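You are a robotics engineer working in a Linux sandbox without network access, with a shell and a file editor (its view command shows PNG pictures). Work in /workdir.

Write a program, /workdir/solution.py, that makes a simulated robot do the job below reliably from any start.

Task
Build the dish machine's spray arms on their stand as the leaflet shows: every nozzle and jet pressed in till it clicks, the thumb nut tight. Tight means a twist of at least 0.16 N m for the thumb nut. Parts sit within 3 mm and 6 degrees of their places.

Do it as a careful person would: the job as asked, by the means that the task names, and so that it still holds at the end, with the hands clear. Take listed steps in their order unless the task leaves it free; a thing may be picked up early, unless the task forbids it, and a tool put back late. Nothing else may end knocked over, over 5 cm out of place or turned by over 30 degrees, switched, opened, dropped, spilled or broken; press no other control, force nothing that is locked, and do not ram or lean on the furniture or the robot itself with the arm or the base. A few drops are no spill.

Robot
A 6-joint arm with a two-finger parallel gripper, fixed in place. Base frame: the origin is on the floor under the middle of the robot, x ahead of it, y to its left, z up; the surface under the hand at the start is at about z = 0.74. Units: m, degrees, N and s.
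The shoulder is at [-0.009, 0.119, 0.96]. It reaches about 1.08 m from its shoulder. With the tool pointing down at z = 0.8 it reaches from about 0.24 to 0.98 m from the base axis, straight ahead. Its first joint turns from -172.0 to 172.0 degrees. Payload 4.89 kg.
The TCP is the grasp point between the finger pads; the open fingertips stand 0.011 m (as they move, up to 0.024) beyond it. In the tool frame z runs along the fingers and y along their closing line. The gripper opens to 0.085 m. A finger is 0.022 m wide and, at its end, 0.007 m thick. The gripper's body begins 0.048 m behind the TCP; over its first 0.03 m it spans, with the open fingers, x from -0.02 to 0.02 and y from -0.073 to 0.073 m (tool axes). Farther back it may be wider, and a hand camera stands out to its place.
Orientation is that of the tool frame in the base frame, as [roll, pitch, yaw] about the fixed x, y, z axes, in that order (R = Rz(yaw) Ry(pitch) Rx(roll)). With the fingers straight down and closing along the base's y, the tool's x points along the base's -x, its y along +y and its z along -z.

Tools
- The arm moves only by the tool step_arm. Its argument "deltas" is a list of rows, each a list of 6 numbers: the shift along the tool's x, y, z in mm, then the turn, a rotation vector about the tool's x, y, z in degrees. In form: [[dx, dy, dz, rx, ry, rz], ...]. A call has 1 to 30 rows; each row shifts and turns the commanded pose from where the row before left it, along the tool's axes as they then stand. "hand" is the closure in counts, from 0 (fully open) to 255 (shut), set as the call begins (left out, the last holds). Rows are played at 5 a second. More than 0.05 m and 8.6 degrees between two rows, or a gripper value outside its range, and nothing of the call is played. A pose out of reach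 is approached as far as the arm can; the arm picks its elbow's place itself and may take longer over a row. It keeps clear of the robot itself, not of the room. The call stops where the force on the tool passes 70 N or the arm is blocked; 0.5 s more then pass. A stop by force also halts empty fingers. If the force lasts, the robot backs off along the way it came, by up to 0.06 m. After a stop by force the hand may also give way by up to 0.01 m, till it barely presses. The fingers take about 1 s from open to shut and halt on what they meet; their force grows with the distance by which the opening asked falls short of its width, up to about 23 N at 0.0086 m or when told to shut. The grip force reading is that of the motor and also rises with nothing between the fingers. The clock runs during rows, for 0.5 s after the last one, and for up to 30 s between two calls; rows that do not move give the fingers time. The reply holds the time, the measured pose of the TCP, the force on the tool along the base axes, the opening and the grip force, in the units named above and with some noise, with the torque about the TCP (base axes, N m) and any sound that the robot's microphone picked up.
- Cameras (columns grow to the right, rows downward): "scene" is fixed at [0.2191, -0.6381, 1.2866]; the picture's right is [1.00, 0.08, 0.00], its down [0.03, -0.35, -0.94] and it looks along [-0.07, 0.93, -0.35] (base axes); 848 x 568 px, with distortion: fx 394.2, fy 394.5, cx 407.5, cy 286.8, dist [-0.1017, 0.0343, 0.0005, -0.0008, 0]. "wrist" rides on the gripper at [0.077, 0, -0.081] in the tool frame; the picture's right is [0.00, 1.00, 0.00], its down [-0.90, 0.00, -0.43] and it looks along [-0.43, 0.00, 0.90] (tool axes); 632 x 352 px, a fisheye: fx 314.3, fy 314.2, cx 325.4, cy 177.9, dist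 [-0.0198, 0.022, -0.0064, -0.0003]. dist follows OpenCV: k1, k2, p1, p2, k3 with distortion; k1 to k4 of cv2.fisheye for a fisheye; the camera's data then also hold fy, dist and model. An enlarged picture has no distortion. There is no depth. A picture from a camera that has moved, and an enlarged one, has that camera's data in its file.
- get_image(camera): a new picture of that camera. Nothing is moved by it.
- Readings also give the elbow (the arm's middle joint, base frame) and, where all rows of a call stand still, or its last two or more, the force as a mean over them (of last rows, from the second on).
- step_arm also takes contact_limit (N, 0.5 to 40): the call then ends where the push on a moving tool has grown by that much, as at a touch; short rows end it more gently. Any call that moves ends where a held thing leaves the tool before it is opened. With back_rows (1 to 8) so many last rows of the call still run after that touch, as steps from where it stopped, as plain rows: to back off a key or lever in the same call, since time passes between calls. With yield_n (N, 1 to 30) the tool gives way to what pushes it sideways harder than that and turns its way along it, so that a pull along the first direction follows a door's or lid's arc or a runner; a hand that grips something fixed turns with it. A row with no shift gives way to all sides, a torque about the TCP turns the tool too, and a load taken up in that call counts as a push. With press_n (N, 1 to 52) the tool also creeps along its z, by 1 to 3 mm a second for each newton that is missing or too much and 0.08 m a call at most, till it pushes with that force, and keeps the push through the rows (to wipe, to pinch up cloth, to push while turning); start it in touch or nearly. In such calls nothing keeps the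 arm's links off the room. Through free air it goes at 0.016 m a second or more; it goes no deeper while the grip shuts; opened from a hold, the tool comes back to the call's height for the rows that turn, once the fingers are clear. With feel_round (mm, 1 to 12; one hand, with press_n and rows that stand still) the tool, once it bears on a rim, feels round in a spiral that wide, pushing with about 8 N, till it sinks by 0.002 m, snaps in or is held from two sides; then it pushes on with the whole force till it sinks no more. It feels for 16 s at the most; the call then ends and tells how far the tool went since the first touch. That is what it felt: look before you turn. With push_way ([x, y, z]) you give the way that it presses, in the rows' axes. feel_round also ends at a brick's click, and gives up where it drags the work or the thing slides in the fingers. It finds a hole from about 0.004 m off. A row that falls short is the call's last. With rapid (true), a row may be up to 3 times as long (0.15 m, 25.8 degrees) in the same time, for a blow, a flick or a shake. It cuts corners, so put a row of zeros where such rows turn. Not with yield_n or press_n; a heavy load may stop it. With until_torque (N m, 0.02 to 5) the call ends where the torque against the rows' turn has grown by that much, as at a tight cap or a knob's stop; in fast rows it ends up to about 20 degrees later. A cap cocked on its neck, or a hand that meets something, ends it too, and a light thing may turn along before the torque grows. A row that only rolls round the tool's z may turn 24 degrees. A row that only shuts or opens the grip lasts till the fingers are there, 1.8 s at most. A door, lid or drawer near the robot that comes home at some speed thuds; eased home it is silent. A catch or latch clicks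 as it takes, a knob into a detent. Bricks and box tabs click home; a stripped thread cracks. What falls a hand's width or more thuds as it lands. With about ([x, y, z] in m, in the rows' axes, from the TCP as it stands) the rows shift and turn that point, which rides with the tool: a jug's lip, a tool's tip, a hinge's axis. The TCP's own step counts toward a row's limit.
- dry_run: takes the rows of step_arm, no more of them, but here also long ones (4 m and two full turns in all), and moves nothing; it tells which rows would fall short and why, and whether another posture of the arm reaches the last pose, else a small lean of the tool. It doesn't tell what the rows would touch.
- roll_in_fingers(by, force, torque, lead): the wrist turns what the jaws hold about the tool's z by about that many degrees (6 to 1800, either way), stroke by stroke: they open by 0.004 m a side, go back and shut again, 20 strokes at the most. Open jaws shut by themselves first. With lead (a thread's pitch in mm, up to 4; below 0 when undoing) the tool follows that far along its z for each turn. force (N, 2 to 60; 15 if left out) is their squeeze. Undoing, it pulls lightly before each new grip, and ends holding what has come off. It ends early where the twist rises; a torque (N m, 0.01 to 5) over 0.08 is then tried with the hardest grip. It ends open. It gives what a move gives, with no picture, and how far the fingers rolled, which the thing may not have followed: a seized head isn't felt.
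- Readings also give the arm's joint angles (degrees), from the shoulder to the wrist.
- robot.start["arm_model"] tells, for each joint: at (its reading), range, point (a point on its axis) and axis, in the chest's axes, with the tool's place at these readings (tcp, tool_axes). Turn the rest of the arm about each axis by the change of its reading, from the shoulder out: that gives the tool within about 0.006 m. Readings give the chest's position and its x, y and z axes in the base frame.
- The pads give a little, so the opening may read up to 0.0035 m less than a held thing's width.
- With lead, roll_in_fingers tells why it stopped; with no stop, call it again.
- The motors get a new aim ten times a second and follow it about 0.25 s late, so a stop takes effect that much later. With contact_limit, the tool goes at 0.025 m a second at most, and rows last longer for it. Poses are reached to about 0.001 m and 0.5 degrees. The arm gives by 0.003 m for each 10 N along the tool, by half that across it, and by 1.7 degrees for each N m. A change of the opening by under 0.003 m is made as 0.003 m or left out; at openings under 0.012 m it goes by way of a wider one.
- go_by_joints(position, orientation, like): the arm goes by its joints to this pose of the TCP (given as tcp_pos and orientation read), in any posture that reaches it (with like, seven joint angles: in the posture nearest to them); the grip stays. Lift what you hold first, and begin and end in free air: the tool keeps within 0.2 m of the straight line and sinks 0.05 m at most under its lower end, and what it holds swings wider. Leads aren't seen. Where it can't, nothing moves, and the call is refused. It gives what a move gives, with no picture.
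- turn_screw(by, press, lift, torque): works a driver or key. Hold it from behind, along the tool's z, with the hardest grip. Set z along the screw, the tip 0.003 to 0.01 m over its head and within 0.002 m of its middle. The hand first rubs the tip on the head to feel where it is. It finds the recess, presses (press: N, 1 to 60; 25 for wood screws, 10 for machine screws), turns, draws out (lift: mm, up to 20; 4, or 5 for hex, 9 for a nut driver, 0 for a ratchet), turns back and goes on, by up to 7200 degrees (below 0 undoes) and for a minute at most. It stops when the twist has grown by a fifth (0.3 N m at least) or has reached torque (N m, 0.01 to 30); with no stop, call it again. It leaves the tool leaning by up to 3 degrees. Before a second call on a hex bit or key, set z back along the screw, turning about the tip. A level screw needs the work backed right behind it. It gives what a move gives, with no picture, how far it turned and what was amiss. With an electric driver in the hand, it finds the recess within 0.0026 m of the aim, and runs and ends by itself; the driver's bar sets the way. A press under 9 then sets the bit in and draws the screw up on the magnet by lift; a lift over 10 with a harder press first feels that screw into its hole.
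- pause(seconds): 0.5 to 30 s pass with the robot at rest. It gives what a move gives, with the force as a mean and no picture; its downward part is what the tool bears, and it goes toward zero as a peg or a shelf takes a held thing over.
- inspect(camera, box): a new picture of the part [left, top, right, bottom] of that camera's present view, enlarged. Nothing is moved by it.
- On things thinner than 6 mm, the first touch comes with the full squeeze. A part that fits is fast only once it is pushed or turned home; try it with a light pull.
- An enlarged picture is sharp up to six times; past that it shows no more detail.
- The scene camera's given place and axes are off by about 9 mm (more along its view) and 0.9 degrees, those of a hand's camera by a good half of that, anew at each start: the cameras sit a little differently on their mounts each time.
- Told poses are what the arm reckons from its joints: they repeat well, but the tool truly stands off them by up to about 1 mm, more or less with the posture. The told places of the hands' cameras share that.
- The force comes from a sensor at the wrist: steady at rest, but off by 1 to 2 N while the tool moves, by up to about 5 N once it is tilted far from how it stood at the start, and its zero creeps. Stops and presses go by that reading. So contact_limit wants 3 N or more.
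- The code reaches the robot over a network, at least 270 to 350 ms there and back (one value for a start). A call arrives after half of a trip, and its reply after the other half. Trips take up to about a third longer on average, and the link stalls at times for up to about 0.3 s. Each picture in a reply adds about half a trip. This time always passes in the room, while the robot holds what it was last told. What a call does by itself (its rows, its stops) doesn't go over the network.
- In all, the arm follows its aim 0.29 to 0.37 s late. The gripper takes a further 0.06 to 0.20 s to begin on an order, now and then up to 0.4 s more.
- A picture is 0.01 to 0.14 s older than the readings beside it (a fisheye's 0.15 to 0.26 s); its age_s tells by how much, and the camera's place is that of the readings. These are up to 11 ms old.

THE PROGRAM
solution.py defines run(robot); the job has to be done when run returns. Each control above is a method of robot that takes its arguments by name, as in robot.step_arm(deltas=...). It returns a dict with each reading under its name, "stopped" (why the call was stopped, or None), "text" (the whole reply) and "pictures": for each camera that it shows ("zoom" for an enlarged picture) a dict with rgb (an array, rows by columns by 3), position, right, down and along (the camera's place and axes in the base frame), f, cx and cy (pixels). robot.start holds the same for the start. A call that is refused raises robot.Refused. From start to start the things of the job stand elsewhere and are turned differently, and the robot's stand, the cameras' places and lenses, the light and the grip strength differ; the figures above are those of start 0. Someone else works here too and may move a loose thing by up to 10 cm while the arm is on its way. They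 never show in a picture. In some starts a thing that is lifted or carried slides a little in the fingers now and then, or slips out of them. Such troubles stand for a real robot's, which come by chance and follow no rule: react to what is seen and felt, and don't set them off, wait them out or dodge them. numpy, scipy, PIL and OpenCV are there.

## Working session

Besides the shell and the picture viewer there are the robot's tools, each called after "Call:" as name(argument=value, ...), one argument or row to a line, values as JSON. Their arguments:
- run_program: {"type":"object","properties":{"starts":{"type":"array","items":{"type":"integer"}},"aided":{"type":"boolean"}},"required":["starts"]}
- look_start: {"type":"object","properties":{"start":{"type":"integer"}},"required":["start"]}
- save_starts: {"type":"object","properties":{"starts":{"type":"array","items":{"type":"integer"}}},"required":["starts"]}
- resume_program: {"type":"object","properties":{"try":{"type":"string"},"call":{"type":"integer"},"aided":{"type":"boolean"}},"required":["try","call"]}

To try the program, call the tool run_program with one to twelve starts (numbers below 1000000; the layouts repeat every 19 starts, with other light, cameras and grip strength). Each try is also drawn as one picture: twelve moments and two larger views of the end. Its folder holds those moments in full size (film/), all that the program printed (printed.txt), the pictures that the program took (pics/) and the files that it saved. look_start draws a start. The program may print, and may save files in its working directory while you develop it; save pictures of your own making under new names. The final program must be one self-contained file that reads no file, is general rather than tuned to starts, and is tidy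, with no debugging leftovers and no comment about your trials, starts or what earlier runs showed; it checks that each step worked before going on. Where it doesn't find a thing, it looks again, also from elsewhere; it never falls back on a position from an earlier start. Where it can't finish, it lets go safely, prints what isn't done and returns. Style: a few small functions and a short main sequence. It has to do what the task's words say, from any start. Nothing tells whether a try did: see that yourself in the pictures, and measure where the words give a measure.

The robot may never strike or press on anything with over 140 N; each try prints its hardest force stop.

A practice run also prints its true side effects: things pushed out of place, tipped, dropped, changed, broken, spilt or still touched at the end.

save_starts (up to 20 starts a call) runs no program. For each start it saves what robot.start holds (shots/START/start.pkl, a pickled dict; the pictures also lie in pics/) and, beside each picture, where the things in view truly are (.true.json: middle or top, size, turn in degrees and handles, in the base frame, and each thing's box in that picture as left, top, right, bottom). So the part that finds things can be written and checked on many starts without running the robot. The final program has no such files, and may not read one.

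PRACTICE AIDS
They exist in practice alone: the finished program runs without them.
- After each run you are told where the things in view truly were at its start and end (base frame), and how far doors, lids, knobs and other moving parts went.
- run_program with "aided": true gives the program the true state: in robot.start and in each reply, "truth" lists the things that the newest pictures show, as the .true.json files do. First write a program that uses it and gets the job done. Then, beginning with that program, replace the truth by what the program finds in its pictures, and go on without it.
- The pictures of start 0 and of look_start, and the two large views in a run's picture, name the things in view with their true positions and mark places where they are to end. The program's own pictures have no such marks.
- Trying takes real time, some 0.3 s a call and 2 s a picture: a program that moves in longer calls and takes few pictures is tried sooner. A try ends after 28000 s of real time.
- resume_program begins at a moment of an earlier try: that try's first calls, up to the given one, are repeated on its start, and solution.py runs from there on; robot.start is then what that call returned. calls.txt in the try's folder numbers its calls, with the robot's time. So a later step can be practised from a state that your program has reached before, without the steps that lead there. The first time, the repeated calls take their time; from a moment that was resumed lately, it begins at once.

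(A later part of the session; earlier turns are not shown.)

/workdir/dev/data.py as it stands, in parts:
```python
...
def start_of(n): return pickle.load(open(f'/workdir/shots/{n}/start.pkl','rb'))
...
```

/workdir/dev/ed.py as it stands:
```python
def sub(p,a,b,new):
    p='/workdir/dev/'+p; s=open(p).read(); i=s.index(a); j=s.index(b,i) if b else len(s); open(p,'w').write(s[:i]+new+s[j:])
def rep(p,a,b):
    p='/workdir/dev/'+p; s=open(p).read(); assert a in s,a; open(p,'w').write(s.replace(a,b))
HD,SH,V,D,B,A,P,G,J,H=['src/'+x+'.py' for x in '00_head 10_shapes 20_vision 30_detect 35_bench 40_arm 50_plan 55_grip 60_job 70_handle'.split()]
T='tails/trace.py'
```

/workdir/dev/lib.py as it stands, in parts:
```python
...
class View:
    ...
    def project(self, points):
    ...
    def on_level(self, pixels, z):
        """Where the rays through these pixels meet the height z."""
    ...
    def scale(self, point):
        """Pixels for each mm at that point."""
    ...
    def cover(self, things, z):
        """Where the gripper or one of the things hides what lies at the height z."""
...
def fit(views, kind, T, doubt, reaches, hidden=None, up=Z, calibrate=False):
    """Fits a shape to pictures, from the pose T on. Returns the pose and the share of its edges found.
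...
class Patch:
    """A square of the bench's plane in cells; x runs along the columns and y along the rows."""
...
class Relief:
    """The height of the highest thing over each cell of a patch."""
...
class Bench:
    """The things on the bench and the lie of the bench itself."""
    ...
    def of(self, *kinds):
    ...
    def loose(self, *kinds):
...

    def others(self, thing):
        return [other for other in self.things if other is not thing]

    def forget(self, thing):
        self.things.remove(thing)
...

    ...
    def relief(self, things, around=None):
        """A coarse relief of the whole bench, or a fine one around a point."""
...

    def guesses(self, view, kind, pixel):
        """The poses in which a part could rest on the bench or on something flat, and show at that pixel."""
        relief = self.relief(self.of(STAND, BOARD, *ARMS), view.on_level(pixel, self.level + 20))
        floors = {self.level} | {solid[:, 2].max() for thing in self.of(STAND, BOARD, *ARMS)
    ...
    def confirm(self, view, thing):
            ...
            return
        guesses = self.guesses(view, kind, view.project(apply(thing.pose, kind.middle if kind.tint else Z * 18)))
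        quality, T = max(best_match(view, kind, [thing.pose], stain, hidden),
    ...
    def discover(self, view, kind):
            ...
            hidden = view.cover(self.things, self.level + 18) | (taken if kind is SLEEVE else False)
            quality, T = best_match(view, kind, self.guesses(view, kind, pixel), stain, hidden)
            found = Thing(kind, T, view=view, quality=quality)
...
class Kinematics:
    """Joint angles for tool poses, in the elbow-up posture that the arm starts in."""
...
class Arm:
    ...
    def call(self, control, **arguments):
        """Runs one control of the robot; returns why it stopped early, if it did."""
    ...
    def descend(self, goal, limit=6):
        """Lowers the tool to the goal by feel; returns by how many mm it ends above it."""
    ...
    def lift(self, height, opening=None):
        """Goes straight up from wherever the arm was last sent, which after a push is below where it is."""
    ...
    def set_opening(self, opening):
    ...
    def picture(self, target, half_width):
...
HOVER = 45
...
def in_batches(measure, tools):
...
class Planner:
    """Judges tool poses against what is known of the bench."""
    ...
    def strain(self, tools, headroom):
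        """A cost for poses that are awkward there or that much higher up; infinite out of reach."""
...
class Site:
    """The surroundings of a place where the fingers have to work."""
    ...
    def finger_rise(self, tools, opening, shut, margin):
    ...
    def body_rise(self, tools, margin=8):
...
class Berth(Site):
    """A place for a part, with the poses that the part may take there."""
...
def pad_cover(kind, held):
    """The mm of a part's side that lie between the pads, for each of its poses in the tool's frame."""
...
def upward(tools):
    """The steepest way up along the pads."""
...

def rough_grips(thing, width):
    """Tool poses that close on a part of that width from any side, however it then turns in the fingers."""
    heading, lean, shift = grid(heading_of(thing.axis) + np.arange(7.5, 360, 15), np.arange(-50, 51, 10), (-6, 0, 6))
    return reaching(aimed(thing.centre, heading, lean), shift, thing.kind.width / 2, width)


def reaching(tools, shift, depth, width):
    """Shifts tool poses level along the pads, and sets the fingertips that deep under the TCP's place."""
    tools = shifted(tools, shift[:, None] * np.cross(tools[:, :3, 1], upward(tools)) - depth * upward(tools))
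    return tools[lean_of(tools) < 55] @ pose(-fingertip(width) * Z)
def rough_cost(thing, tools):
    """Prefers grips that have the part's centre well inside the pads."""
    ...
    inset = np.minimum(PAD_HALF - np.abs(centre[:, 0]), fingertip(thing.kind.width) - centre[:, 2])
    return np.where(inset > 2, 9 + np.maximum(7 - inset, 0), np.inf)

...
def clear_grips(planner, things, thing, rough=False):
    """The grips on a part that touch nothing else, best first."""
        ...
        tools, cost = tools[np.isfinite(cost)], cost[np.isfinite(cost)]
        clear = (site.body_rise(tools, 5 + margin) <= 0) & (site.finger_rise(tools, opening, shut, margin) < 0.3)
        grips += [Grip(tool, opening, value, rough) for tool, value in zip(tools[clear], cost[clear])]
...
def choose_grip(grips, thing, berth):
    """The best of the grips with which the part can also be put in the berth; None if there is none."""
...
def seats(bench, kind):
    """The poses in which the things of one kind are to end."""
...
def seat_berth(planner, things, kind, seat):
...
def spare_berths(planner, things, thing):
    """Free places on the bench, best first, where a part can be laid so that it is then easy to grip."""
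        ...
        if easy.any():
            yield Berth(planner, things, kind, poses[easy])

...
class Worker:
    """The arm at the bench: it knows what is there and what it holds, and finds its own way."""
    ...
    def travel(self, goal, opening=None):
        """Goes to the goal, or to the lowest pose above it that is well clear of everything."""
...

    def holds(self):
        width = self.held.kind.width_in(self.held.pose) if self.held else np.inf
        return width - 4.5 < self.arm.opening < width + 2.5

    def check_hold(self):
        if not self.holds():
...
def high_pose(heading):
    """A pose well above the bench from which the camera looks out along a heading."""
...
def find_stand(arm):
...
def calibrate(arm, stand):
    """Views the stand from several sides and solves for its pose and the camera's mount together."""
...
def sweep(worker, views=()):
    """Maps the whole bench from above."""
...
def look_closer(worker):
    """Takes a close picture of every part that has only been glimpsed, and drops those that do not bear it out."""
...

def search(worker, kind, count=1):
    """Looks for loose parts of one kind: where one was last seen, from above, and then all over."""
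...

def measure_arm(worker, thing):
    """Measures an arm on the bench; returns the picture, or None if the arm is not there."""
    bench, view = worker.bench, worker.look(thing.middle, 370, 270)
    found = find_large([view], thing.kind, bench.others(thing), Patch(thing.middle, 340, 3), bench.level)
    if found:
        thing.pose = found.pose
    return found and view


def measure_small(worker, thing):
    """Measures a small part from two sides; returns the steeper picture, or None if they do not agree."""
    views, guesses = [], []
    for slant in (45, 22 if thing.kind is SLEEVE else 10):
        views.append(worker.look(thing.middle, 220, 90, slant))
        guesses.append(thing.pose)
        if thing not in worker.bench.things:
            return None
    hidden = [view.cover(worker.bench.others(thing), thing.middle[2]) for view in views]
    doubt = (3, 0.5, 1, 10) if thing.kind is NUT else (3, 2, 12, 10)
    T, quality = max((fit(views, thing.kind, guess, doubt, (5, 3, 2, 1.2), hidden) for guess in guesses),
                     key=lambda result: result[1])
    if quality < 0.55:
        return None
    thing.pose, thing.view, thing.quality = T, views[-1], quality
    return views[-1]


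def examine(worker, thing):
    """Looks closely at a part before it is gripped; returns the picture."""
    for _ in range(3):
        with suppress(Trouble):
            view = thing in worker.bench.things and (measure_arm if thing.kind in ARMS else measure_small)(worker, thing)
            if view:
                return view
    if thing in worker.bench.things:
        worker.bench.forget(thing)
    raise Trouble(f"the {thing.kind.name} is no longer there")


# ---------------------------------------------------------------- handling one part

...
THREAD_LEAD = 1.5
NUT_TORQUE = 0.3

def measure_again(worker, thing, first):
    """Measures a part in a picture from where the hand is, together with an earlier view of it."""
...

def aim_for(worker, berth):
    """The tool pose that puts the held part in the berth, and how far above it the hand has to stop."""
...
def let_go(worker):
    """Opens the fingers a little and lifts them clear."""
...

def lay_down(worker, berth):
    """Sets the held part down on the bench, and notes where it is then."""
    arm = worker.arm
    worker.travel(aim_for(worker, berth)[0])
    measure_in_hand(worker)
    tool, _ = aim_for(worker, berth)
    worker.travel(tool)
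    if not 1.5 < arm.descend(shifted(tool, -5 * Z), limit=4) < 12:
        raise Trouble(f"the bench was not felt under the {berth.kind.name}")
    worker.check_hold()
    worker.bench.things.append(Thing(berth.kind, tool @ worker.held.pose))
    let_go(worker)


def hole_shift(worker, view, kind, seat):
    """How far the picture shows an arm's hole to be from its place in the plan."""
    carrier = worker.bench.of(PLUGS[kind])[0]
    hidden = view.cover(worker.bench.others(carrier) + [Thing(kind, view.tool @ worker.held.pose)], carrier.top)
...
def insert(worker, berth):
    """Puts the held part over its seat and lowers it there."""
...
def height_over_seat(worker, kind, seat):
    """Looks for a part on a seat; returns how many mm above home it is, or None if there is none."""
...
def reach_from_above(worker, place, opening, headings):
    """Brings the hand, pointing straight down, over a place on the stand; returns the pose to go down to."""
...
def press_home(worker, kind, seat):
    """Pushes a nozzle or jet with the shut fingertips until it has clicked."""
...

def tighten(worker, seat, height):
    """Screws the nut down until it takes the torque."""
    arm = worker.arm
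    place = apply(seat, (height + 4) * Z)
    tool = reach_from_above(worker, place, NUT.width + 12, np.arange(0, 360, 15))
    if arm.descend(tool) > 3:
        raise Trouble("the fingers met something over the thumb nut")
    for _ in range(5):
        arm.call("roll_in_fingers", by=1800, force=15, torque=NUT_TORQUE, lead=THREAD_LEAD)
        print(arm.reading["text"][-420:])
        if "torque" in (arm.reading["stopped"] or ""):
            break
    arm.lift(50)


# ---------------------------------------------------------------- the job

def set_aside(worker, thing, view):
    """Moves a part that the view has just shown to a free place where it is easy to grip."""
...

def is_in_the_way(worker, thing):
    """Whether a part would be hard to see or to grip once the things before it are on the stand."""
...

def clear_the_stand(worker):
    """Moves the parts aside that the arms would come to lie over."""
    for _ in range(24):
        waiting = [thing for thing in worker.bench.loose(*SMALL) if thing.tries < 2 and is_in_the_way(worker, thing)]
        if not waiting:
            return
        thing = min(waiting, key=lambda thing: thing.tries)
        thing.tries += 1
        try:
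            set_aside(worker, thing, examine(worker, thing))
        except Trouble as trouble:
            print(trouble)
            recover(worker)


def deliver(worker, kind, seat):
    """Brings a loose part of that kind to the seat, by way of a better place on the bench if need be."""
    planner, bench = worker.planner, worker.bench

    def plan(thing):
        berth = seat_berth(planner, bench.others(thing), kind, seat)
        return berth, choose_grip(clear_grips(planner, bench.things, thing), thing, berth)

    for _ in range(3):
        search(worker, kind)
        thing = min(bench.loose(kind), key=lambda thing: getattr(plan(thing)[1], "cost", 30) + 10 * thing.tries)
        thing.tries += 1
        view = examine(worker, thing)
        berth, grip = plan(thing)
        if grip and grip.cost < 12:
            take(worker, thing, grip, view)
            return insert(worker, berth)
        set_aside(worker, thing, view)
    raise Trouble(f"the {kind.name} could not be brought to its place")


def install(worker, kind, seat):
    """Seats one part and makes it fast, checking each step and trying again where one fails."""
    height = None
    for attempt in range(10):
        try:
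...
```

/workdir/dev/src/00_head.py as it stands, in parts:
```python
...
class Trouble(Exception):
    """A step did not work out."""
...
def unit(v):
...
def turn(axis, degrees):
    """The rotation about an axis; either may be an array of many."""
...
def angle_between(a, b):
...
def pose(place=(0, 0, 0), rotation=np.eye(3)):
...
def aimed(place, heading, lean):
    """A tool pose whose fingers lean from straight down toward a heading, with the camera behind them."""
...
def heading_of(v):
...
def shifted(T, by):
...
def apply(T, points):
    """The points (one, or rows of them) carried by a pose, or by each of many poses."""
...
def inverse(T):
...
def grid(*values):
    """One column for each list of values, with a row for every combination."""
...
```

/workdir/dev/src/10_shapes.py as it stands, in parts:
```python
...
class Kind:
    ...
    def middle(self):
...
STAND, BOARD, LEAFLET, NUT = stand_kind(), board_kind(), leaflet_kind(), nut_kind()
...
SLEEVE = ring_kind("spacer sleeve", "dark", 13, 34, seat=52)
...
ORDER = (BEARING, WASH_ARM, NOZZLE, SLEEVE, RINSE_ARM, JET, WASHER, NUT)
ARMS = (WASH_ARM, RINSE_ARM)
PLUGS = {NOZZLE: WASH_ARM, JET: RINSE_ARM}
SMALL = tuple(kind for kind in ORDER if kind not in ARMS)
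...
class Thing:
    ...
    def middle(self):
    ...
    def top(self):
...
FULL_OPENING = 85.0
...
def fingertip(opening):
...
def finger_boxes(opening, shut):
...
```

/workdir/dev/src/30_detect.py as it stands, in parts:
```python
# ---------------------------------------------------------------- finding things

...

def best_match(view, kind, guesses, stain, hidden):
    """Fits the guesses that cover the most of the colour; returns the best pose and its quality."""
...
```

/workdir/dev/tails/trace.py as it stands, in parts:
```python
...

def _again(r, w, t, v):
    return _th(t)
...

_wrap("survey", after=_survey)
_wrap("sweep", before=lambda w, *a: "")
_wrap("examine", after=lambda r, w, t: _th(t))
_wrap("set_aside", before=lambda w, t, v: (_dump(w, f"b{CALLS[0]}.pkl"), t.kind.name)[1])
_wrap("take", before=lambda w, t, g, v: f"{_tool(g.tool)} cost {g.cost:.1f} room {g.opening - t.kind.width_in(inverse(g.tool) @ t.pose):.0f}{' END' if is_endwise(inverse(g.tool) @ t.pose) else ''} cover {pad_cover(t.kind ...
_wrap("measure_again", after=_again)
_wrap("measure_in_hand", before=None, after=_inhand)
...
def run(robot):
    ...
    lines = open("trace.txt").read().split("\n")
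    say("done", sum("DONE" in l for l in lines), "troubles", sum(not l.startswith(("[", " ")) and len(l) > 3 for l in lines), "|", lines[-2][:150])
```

```bash
cd /workdir; python3 - <<'EOF'
import sys,time; sys.path.insert(0,'/workdir/dev')
from t_grip import *
np.set_printoptions(precision=1,suppress=True,linewidth=200)
for f,place in (('runs/025_start5/b89.pkl',[621.8,291,758]),('runs/025_start5/b94.pkl',[604.9,228,758])):
    b=bench_from(f); pl=Planner(Kinematics(start_of(5)),b)
    t=min(b.of(*SMALL),key=lambda t:np.linalg.norm(t.middle-place))
    print('in stand frame',apply(inverse(b.stand),t.centre),inverse(b.stand)[:3,:3]@t.axis)
    site=Site(pl,b.others(t),t.middle)
    fine=Relief(Patch(t.middle,250,1.0),b.things,b.level)
    h,l,r,s=grid(np.arange(0,360,7.5),np.arange(-55,56,5),(-20,-10,0,10,20),(-6,0,6))
    T=aimed(t.centre,0*h,l); T=pose(t.centre,turn(Z,h)@turn(X,r)@T[:,:3,:3])
    tools=shifted(T,s[:,None]*np.cross(T[:,:3,1],upward(T))-10*upward(T))@pose(-fingertip(30)*Z)
    rise=site.finger_rise(tools,32,20,1.5)
    tools=shifted(tools,upward(tools)*(np.maximum(rise,0)/upward(tools)[:,2])[:,None])
    ok=np.isfinite(rough_cost(t,tools))&(site.finger_rise(tools,32,20,1.5)<0.3)&np.isfinite(pl.strain(tools,HOVER))
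    print(ok.sum())
    sk=skin(BODY_BOXES,6)
    for m in (2,4,6,8):
        gap=in_batches(lambda B: fine.gap(apply(B,sk),m),tools[ok])
        i=np.nonzero(ok)[0][gap>m]
        print(m,len(i),[(int((h[k]-heading_of(t.axis))%360),int(l[k]),int(r[k]),int(s[k])) for k in i[::max(len(i)//12,1)]])
EOF
```

```text
in stand frame [ 12.8 -25.7  17.7] [1. 0. 0.]
490
2 70 [(268, -10, -10, 6), (276, -10, -10, 6), (283, -25, -10, -6), (283, -10, -10, 6), (291, -25, 0, -6), (291, -15, 0, 6), (298, -25, 0, -6), (306, -10, 10, 6), (321, 0, -10, 6), (96, 15, 10, -6), (96, 30, 10, 6), (103, 25, 0, -6), (103, 35, 10, 6), (111, 30, 0, 6)]
4 41 [(268, -10, -10, 6), (276, -5, -10, 6), (283, -30, -10, -6), (283, -20, -10, 0), (283, -10, -10, 6), (291, -25, 0, -6), (291, -20, 0, 6), (298, -15, -10, 6), (306, -5, 10, 6), (88, 10, 10, -6), (103, 20, 10, -6), (103, 25, 10, 6), (111, 20, 0, -6), (111, 25, 0, 6)]
6 19 [(268, -10, -10, 6), (268, -5, -10, 6), (276, -10, -10, 6), (276, -5, -10, 6), (283, -25, -10, -6), (283, -25, -10, 6), (283, -20, -10, 0), (283, -20, -10, 6), (283, -15, -10, 6), (283, -10, -10, 6), (291, -20, -10, 6), (298, -15, -10, 6), (103, 20, 10, -6), (103, 25, 10, -6), (103, 25, 10, 6), (103, 30, 10, 6), (111, 20, 0, -6), (111, 20, 10, -6), (111, 25, 0, 6)]
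8 9 [(268, -5, -10, 6), (276, -5, -10, 6), (283, -20, -10, 6), (291, -20, -10, 6), (103, 20, 10, -6), (103, 25, 10, -6), (103, 25, 10, 6), (103, 30, 10, 6), (111, 20, 10, -6)]
in stand frame [-17.1  28.3  17.9] [-0.1  1.  -0. ]
1218
2 276 [(152, 10, 20, -6), (175, 25, 20, 0), (182, 35, 10, 6), (197, 15, 0, -6), (205, 35, 10, 6), (242, 50, 10, 6), (355, -10, -10, 6), (10, -20, -10, 0), (17, -20, 0, 6), (25, -20, 0, -6), (32, -15, 10, -6), (55, -50, -10, -6)]
4 182 [(167, 5, 10, -6), (175, 20, 20, 0), (182, 20, 10, 6), (190, 20, 10, 0), (197, 20, 0, 6), (212, 15, 10, -6), (347, -5, -20, 6), (2, -15, -10, -6), (10, -15, -10, -6), (17, -20, 0, -6), (25, -20, 0, -6), (40, -15, -10, 0), (85, -25, 20, 6)]
6 129 [(167, 5, 10, -6), (175, 15, 20, 6), (182, 15, 10, 6), (182, 25, 10, 6), (190, 25, 10, 6), (205, 20, 10, 0), (265, 20, -20, -6), (2, -25, -20, 6), (10, -25, -10, -6), (10, -10, -10, 0), (17, -20, -10, 0), (25, -20, -10, 6), (55, -50, -10, -6)]
8 90 [(167, 5, 10, -6), (175, 15, 20, 6), (182, 10, 20, 6), (182, 25, 10, 0), (190, 25, 10, 6), (205, 20, 10, 0), (347, -5, -20, 6), (2, -20, -20, 0), (10, -30, -10, -6), (10, -15, -20, 0), (10, -5, -10, 6), (25, -25, -10, -6), (62, -50, -10, -6)]
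```

```bash
cd /workdir/dev && python3 - <<'EOF'
from ed import *
sub(G,'def rough_grips(thing, width):','def reaching(','''def rough_grips(thing, width):
    """Tool poses that close on a part of that width from any side, however it then turns in the fingers."""
    heading, roll, lean, shift = grid(heading_of(thing.axis) + np.arange(3.75, 360, 7.5), (-10, 0, 10),
                                      np.arange(-52.5, 53, 7.5), (-6, 0, 6))
    tools = pose(thing.centre, turn(Z, heading) @ turn(X, roll)) @ aimed((0, 0, 0), 0, lean)
    return reaching(tools, shift, thing.kind.width / 2, width)


''')
rep(G,"9 + np.maximum(7 - inset, 0), np.inf)","9 + np.maximum(7 - inset, 0) + 10 * np.abs(tools[:, 2, 1]), np.inf)")
rep(G,"site.body_rise(tools, 5 + margin)","site.body_rise(tools, 4 if rough and penalty else 8)")
rep(G,"yield Berth(planner, things, kind, poses[easy])","yield Berth(planner, things, kind, poses[easy], short=(1, 30))")
# detection
sub(D,'def best_match(','# ------','''def blob_middle(stain, pixel, radius):
    """The middle of the stain around a pixel."""
    spots = np.argwhere(stain)[:, ::-1]
    for _ in range(3):
        near = spots[np.linalg.norm(spots - pixel, axis=1) < radius]
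        pixel = near.mean(0) if len(near) else pixel
    return pixel


def best_match(view, kind, guesses, stain, hidden):
    """Fits a few unlike guesses that cover the most of the colour; returns the best quality and its pose."""
    def gain(T):
        shown = figure(view, kind, T) & ~hidden
        return (2 * np.count_nonzero(shown & stain) - np.count_nonzero(shown)) / view.scale(T[:3, 3]) ** 2

    chosen, results = [], []
    for guess in sorted(guesses, key=gain, reverse=True):
        if len(chosen) < 4 and all(angle_between(guess[:3, 2], T[:3, 2]) > 25 or abs(guess - T)[2, 3] > 5 for T in chosen):
            chosen.append(guess)
            T, support = fit([view], kind, guess, (4, 0.5, 1 if kind is NUT else 8, 15), (4, 2, 1.2), [hidden])
            results.append((support * likeness(view, kind, T, stain, hidden)[0], T))
    return max(results, key=lambda result: result[0])


''') if False else None
s=open('src/30_detect.py').read()
i=s.index('def best_match(')
s=s[:i]+'''def blob_middle(stain, pixel, radius):
    """The middle of the stain around a pixel."""
    spots = np.argwhere(stain)[:, ::-1]
    for _ in range(3):
        near = spots[np.linalg.norm(spots - pixel, axis=1) < radius]
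        pixel = near.mean(0) if len(near) else pixel
    return pixel


def best_match(view, kind, guesses, stain, hidden):
    """Fits a few unlike guesses that cover the most of the colour; returns the best quality and its pose."""
    def gain(T):
        shown = figure(view, kind, T) & ~hidden
        return (2 * np.count_nonzero(shown & stain) - np.count_nonzero(shown)) / view.scale(T[:3, 3]) ** 2

    def unlike(a, b):
        return angle_between(a[:3, 2], b[:3, 2]) > 25 or abs(a[2, 3] - b[2, 3]) > 5

    chosen, results = [], []
    for guess in sorted(guesses, key=gain, reverse=True):
        if len(chosen) < 4 and all(unlike(guess, other) for other in chosen):
            chosen.append(guess)
            T, support = fit([view], kind, guess, (4, 0.5, 1 if kind is NUT else 8, 15), (4, 2, 1.2), [hidden])
            results.append((support * likeness(view, kind, T, stain, hidden)[0], T))
    return max(results, key=lambda result: result[0])


'''
open('src/30_detect.py','w').write(s)
sub(B,'    def guesses(','        relief = self.relief(self.of(STAND, BOARD','''    def guesses(self, view, kind, stain, pixel):
        """The poses in which a part could rest on the bench or on something flat, and show around that pixel."""
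        if kind.tint:
            pixel = blob_middle(stain, pixel, 0.85 * kind.width * view.scale(view.on_level(pixel, self.level + 10)))
''')
rep(B,"self.guesses(view, kind, view.project(apply(thing.pose, kind.middle if kind.tint else Z * 18)))","self.guesses(view, kind, stain, view.project(apply(thing.pose, kind.middle if kind.tint else Z * 18)))")
rep(B,"self.guesses(view, kind, pixel)","self.guesses(view, kind, stain, pixel)")
rep(B,'''    def forget(self, thing):''','''    def nearest(self, kind, place, reach):
        """The loose thing of that kind that is nearest to a place, if there is one within reach."""
        distances = {thing: np.linalg.norm(thing.middle - place) for thing in self.loose(kind)}
        return min((thing for thing in distances if distances[thing] < reach), key=distances.get, default=None)

    def forget(self, thing):''')
sub(J,'    def holds(self):','    def check_hold','''    def holds(self):
        return self.held is not None and self.arm.opening > 4

''')
sub(J,'def measure_arm(worker, thing):',None,'''def measure_arm(worker, thing):
    """Measures an arm on the bench; returns it, or None if it is not there."""
    bench, view = worker.bench, worker.look(thing.middle, 370, 270)
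    found = find_large([view], thing.kind, bench.others(thing), Patch(thing.middle, 340, 3), bench.level)
    if found:
        thing.pose, thing.view = found.pose, view
    return found and thing


def measure_small(worker, thing):
    """Measures the part of that kind that is at about that place from two sides; None if they do not agree."""
    bench, kind, views, guesses = worker.bench, thing.kind, [], []
    for slant in (45, 22 if kind is SLEEVE else 10):
        views.append(worker.look(thing.middle, 220, 90, slant))
        thing = bench.nearest(kind, thing.middle, 25)
        if not thing:
            return None
        guesses.append(thing.pose)
    hidden = [view.cover(bench.others(thing), thing.middle[2]) for view in views]
    doubt = (3, 0.5, 1, 10) if kind is NUT else (3, 2, 12, 10)
    T, quality = max((fit(views, kind, guess, doubt, (5, 3, 2, 1.2), hidden) for guess in guesses),
                     key=lambda result: result[1])
    if quality < 0.55:
        return None
    thing.pose, thing.view, thing.quality = T, views[-1], quality
    return thing


def examine(worker, thing):
    """Looks closely at a part before it is gripped; returns it as it is now."""
    for _ in range(3):
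        with suppress(Trouble):
            found = (measure_arm if thing.kind in ARMS else measure_small)(worker, thing)
            if found:
                found.tries = thing.tries + 1
                return found
        if thing not in worker.bench.things:
            break
    else:
        worker.bench.forget(thing)
    raise Trouble(f"the {thing.kind.name} is no longer there")


''')
sub(H,'def measure_again(','def aim_for','''def measure_again(worker, thing):
    """Measures a part in a picture from where the hand is, together with the last view of it."""
    kind, others = thing.kind, worker.bench.others(thing)
    views = [thing.view, worker.arm.picture(thing.middle, 170 if kind in ARMS else 45)]
    hidden = [view.cover(others, thing.middle[2]) for view in views]
    doubt = (2, 0.1, 0.05, 1) if kind in ARMS else (2, 0.5, 1 if kind is NUT else 3, 4)
    in_sight = kind in ARMS or likeness(views[1], kind, thing.pose, False, hidden[1])[1] > 0.3
    if in_sight and fit(views[1:], kind, thing.pose, doubt, (3, 2, 1.2), hidden[1:])[1] < 0.35:
        raise Trouble(f"the {kind.name} is not where it was")
    thing.pose, _ = fit(views, kind, thing.pose, doubt, (3, 2, 1.2, 1), hidden)


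def measure_in_hand(worker):
    """Finds how the part sits between the fingers, also if it has slid there; returns the picture."""
    arm, held, kind = worker.arm, worker.held, worker.held.kind
    worker.check_hold()
    if not -4.5 < arm.opening - kind.width < 2.5:
        raise Trouble(f"the {kind.name} is not held by its sides")
    view = arm.picture(apply(arm.pose, held.middle), 120 if kind in ARMS else 45)
    hidden, fits = view.mask([apply(view.tool, solid) for solid in finger_boxes(kind.width - 1, kind.width - 1)]), []
    for slide, tilt in [(0, 0), *product((-6, 0, 6), (-15, 0, 15))]:
        guess = pose(held.middle + slide * unit(X + 0.76 * Z), turn(Y, tilt)) @ shifted(held.pose, -held.middle)
        fits.append(fit([view], kind, view.tool @ guess, (2, 1, 1, 4), (4, 3, 2, 1.2, 0.8), [hidden], view.tool[:3, 1]))
        if fits[0][1] > 0.65:
            break
    T, held.quality = max(fits, key=lambda result: result[1])
    if held.quality < 0.3:
        raise Trouble(f"the {kind.name} does not sit well in the fingers")
    held.pose = inverse(view.tool) @ T
    return view


def take(worker, thing, grip):
    """Grips a part that has just been examined, and lifts it."""
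    arm, kind = worker.arm, thing.kind
    worker.travel(shifted(grip.tool, HOVER * Z), FULL_OPENING)
    planned = thing.middle, inverse(thing.pose) @ grip.tool
    measure_again(worker, thing)
    tool = shifted(grip.tool, thing.middle - planned[0]) if grip.rough else thing.pose @ planned[1]
    worker.travel(shifted(tool, 25 * Z), grip.opening)
    if arm.descend(tool) > 3:
        raise Trouble(f"the fingers met something over the {kind.name}")
    arm.set_opening(0)
    held = inverse(arm.pose) @ thing.pose
    worker.held = Thing(kind, shifted(held, -apply(held, kind.middle)[1] * Y))
    worker.bench.forget(thing)
    worker.check_hold()
    arm.lift(30)
    if not grip.rough:
        measure_in_hand(worker)


''')
sub(H,'def lay_down(','def hole_shift','''def lay_down(worker, berth):
    """Sets the held part down on the bench by feel, and notes where it is then."""
    arm = worker.arm
    worker.travel(aim_for(worker, berth)[0])
    with suppress(Trouble):
        measure_in_hand(worker)
    worker.check_hold()
    tool, short = aim_for(worker, berth)
    worker.travel(tool)
    if not 1.5 < arm.descend(shifted(tool, -10 * Z), limit=4) < short + 24:
        raise Trouble(f"the bench was not felt under the {berth.kind.name}")
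    worker.check_hold()
    worker.bench.things.append(Thing(berth.kind, tool @ worker.held.pose))
    let_go(worker)


''')
sub(H,'def tighten(','# ------','''def tighten(worker, seat, height):
    """Screws the nut down until it takes the torque, and sees that it is down then."""
    arm = worker.arm
    tool = reach_from_above(worker, apply(seat, (height + 4) * Z), NUT.width + 12, np.arange(0, 360, 15))
    if arm.descend(tool) > 3:
        raise Trouble("the fingers met something over the thumb nut")
    tight = any("torque" in (arm.call("roll_in_fingers", by=1800, force=15, torque=NUT_TORQUE, lead=THREAD_LEAD) or "")
                for _ in range(4))
    arm.lift(50)
    height = height_over_seat(worker, NUT, seat)
    if not tight or height is None or height > 2.5:
        raise Trouble("the thumb nut is not tight on its seat")


''')
sub(H,'def set_aside(','def is_in_the_way','''def set_aside(worker, thing):
    """Moves a part that has just been examined to a free place where it is easy to grip; False if it is hemmed in."""
    planner, bench = worker.planner, worker.bench
    for rough in (False,) if thing.kind in ARMS else (False, True):
        grips = clear_grips(planner, bench.things, thing, rough)
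        for berth in spare_berths(planner, bench.others(thing), thing) if grips else ():
            grip = choose_grip(grips, thing, berth)
            if grip:
                take(worker, thing, grip)
                lay_down(worker, berth)
                return True
    return False


def bring_into_the_open(worker, thing):
    """Sets a part aside or, if it is hemmed in, one of its neighbours."""
    if set_aside(worker, thing):
        return
    distances = {other: np.linalg.norm(other.middle - thing.middle) for other in worker.bench.loose(*SMALL)}
    for other in sorted(distances, key=distances.get):
        if 0 < distances[other] < 80 and set_aside(worker, examine(worker, other)):
            return
    raise Trouble(f"there is no room to grip the {thing.kind.name}")


def recover(worker, trouble):
    """After a step has failed: gets the hand clear and empty, and notes where a lost part may be."""
    arm, bench = worker.arm, worker.bench
    print(f"Trying again, as {trouble}.")
    arm.lift(30)
    if worker.holds():
        for berth in spare_berths(worker.planner, bench.things, Thing(worker.held.kind, arm.pose @ worker.held.pose)):
            if worker.holds():
                with suppress(Trouble):
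                    lay_down(worker, berth)
    if worker.holds():
        raise Trouble(f"the {worker.held.kind.name} could not be put down")
    if worker.held:
        bench.last_seen[worker.held.kind], worker.held = apply(arm.pose, worker.held.middle), None


''')
sub(H,'def clear_the_stand(',None,'''def clear_the_stand(worker):
    """Moves the parts aside that the arms would come to lie over."""
    for _ in range(24):
        waiting = [thing for thing in worker.bench.loose(*SMALL) if thing.tries < 3 and is_in_the_way(worker, thing)]
        if not waiting:
            return
        try:
            bring_into_the_open(worker, examine(worker, min(waiting, key=lambda thing: thing.tries)))
        except Trouble as trouble:
            recover(worker, trouble)
            take_stock(worker)


def deliver(worker, kind, seat):
    """Brings a loose part of that kind to the seat, by way of a better place on the bench if need be."""
    planner, bench = worker.planner, worker.bench

    def plan(thing):
        berth = seat_berth(planner, bench.others(thing), kind, seat)
        return berth, choose_grip(clear_grips(planner, bench.things, thing), thing, berth)

    for patience in (9, 12, 20):
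        if not bench.loose(kind):
            raise Trouble(f"no loose {kind.name} was found")
        thing = min(bench.loose(kind), key=lambda thing: getattr(plan(thing)[1], "cost", 30) + 10 * thing.tries)
        thing = examine(worker, thing)
        berth, grip = plan(thing)
        if grip and grip.cost < patience:
            take(worker, thing, grip)
            return insert(worker, berth)
        bring_into_the_open(worker, thing)
    raise Trouble(f"the {kind.name} could not be brought to its place")


def make_fast(worker, kind, seat, height):
    """Finishes a part that is that many mm above its seat."""
    if height is None:
        raise Trouble(f"the {kind.name} is not on its seat")
    if kind in PLUGS:
        press_home(worker, kind, seat)
    elif kind is NUT:
        tighten(worker, seat, height)
    elif height > 2.5:
        raise Trouble(f"the {kind.name} is not down on its seat")


def install(worker, kind, seat):
    """Seats one part and makes it fast, checking each step and trying again where one fails."""
    for attempt in range(10):
        try:
            height = height_over_seat(worker, kind, seat) if attempt else None
            if height is None:
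                if attempt % 4 == 3:
                    sweep(worker)
                take_stock(worker)
                clear_the_stand(worker)
                deliver(worker, kind, seat)
                height = height_over_seat(worker, kind, seat)
            make_fast(worker, kind, seat, height)
            return worker.bench.things.append(Thing(kind, seat, seated=True))
        except Trouble as trouble:
            recover(worker, trouble)
    raise Trouble(f"the {kind.name} could not be fitted")


def stand_clear(worker):
    """Takes the hand up and away from the work."""
    with suppress(Trouble):
        if worker.bench:
            worker.travel(high_pose(heading_of(worker.arm.pose[:3, 3])))


def run(robot):
    worker = Worker(robot)
    try:
        survey(worker)
        for kind in ORDER:
            for seat in seats(worker.bench, kind):
                install(worker, kind, seat)
        print("The spray arms are built.")
    except Trouble as trouble:
        left = [kind.name for kind in ORDER if not worker.bench or worker.bench.lacking(kind)]
        print(f"Stopped, as {trouble}. Not done: {', '.join(left)}.")
    stand_clear(worker)
''')
rep(B,'''    def others(self, thing):''','''    def lacking(self, kind):
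        """How many parts of that kind the stand still lacks."""
        return kind.count - sum(thing.seated for thing in self.of(kind))

    def others(self, thing):''')
sub(J,'def search(worker, kind, count=1):','def measure_arm','''def search(worker, kind):
    """Looks until all loose parts of one kind are known: where one was last seen, from above, and then all over."""
    bench = worker.bench
    last = np.r_[bench.last_seen.get(kind, bench.stand[:3, 3])[:2], bench.level + 10]
    spots = bench.patch.points(np.argwhere(bench.top[10::45, 10::45])[:, ::-1] * 45 + 10, bench.level + 10)
    spots = sorted(spots, key=lambda spot: np.linalg.norm(spot - last))
    looks = [(last, 330, 190, slant) for slant in (20, 45, 45)] + [None] + [(spot, 280, 150, 30) for spot in spots]
    for look in [None] * 3 if kind in ARMS else looks:
        if len(bench.loose(kind)) >= bench.lacking(kind):
            return
        with suppress(Trouble):
            worker.look(*look) if look else sweep(worker)
        look_closer(worker)


def take_stock(worker):
    """Finds every part that is not on the stand yet."""
    look_closer(worker)
    for kind in ORDER:
        search(worker, kind)


def survey(worker):
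    """Finds the stand, calibrates the camera on it and maps the bench."""
    stand = find_stand(worker.arm)
    views = calibrate(worker.arm, stand)
    worker.bench = Bench(stand)
    worker.planner = Planner(worker.arm.kinematics, worker.bench)
    sweep(worker, views)


''')
rep(T,'''_wrap("survey", after=_survey)''','''_wrap("survey", after=_survey)
_wrap("search", before=None, after=lambda r, w, k: None if len(w.bench.loose(k)) == w.bench.lacking(k) else f"{k.name} {[x.middle for x in w.bench.loose(k)]} lacking {w.bench.lacking(k)}")''')
rep(T,'_wrap("examine", after=lambda r, w, t: _th(t))','_wrap("examine", after=lambda r, w, t: _th(r))')
rep(T,'before=lambda w, t, v: (_dump','before=lambda w, t: (_dump')
sub(T,'_wrap("take"','_wrap("measure_again"','''_wrap("take", before=lambda w, t, g: f"{_tool(g.tool)} cost {g.cost:.1f} room {g.opening - t.kind.width:.0f}{' ROUGH' if g.rough else ''} cover {pad_cover(t.kind, (inverse(g.tool) @ t.pose)[None])[0]}")
''')
rep(T,'def _again(r, w, t, v)','def _again(r, w, t)')
rep(T,'''sum(not l.startswith(("[", " ")) and len(l) > 3 for l in lines)''','''sum(l.startswith("Trying") for l in lines)''')
EOF
cd /workdir; dev/build.sh dev/tails/log.py dev/tails/trace.py; python3 dev/t_hem.py; python3 dev/t_survey.py 19 26 27 28 29 30 36 | grep -v far:
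```

```text
32 [(np.float64(14.8), 22, 26, 31), (np.float64(14.8), 22, 161, 31), (np.float64(14.8), 22, 153, 31), (np.float64(15.3), 24, 164, 33), (np.float64(15.3), 31, 164, 33)] 1.5595953464508057
[(28, True), (28, True), (6, True), (6, True), (26, True), (22, True), (4, True), (20, True), (4, True), (24, True), (14, True), (30, True)]
108 [(np.float64(12.2), 14, 108, 31), (np.float64(12.4), 12, 100, 33), (np.float64(12.7), 17, 100, 33), (np.float64(13.3), 22, 108, 31), (np.float64(13.3), 22, 71, 31)] 1.6348249912261963
[(28, True), (28, True), (6, True), (4, True), (6, True), (26, True), (16, True), (22, True), (20, True), (24, True), (14, True), (4, True)]
99 [(np.float64(11.0), 14, 153, 30), (np.float64(11.0), 14, 26, 30), (np.float64(11.7), 7, 168, 30), (np.float64(11.7), 7, 11, 30), (np.float64(11.7), 7, 153, 30)] 1.3832426071166992
[(24, True), (12, True), (16, True), (28, True), (2, True), (28, True), (30, True), (10, True), (28, True), (30, True), (14, True), (20, True)]
   near: | mean [-0.1  0.4  1.1] sd [0.4 0.4 0.8] cpu 29
   near: FALSE spacer sleeve [1017. -332.  754.] q0.46; | mean [-0.3  0.   0.8] sd [0.4 0.4 0.3] cpu 28
   near: FALSE thumb nut [777. 115. 750.] q0.47; | mean [-0.1  0.3  1.1] sd [0.4 0.4 0.2] cpu 21
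   near: rinse jet [569. 201. 756.] d[0.6 0.5 1.8] tilt 111/90 q0.67; FALSE spacer sleeve [1111. -254.  754.] q0.49; FALSE spacer sleeve [1103. -300.  754.] q0.53; | mean [0.8 0.2 1.1] sd [0.5 0.5 0.3] cpu 22
   near: | mean [ 0.  -0.8  1.1] sd [0.4 0.3 0.3] cpu 22
   near: spacer sleeve [785. 238. 757.] d[ 2.1 -2.4  1.7] tilt 8/0 q0.94; top washer [536. 222. 750.] d[ 0.1 -1.1 -2.8] tilt 18/23 q0.87; | mean [ 0.5 -0.6  1.1] sd [0.6 0.7 1.3] cpu 23
   near: rinse jet [757. 205. 748.] d[-1.3  0.9  0.2] tilt 78/90 q0.99; | mean [-0.6  0.2  0.7] sd [0.5 0.6 0.4] cpu 20
```

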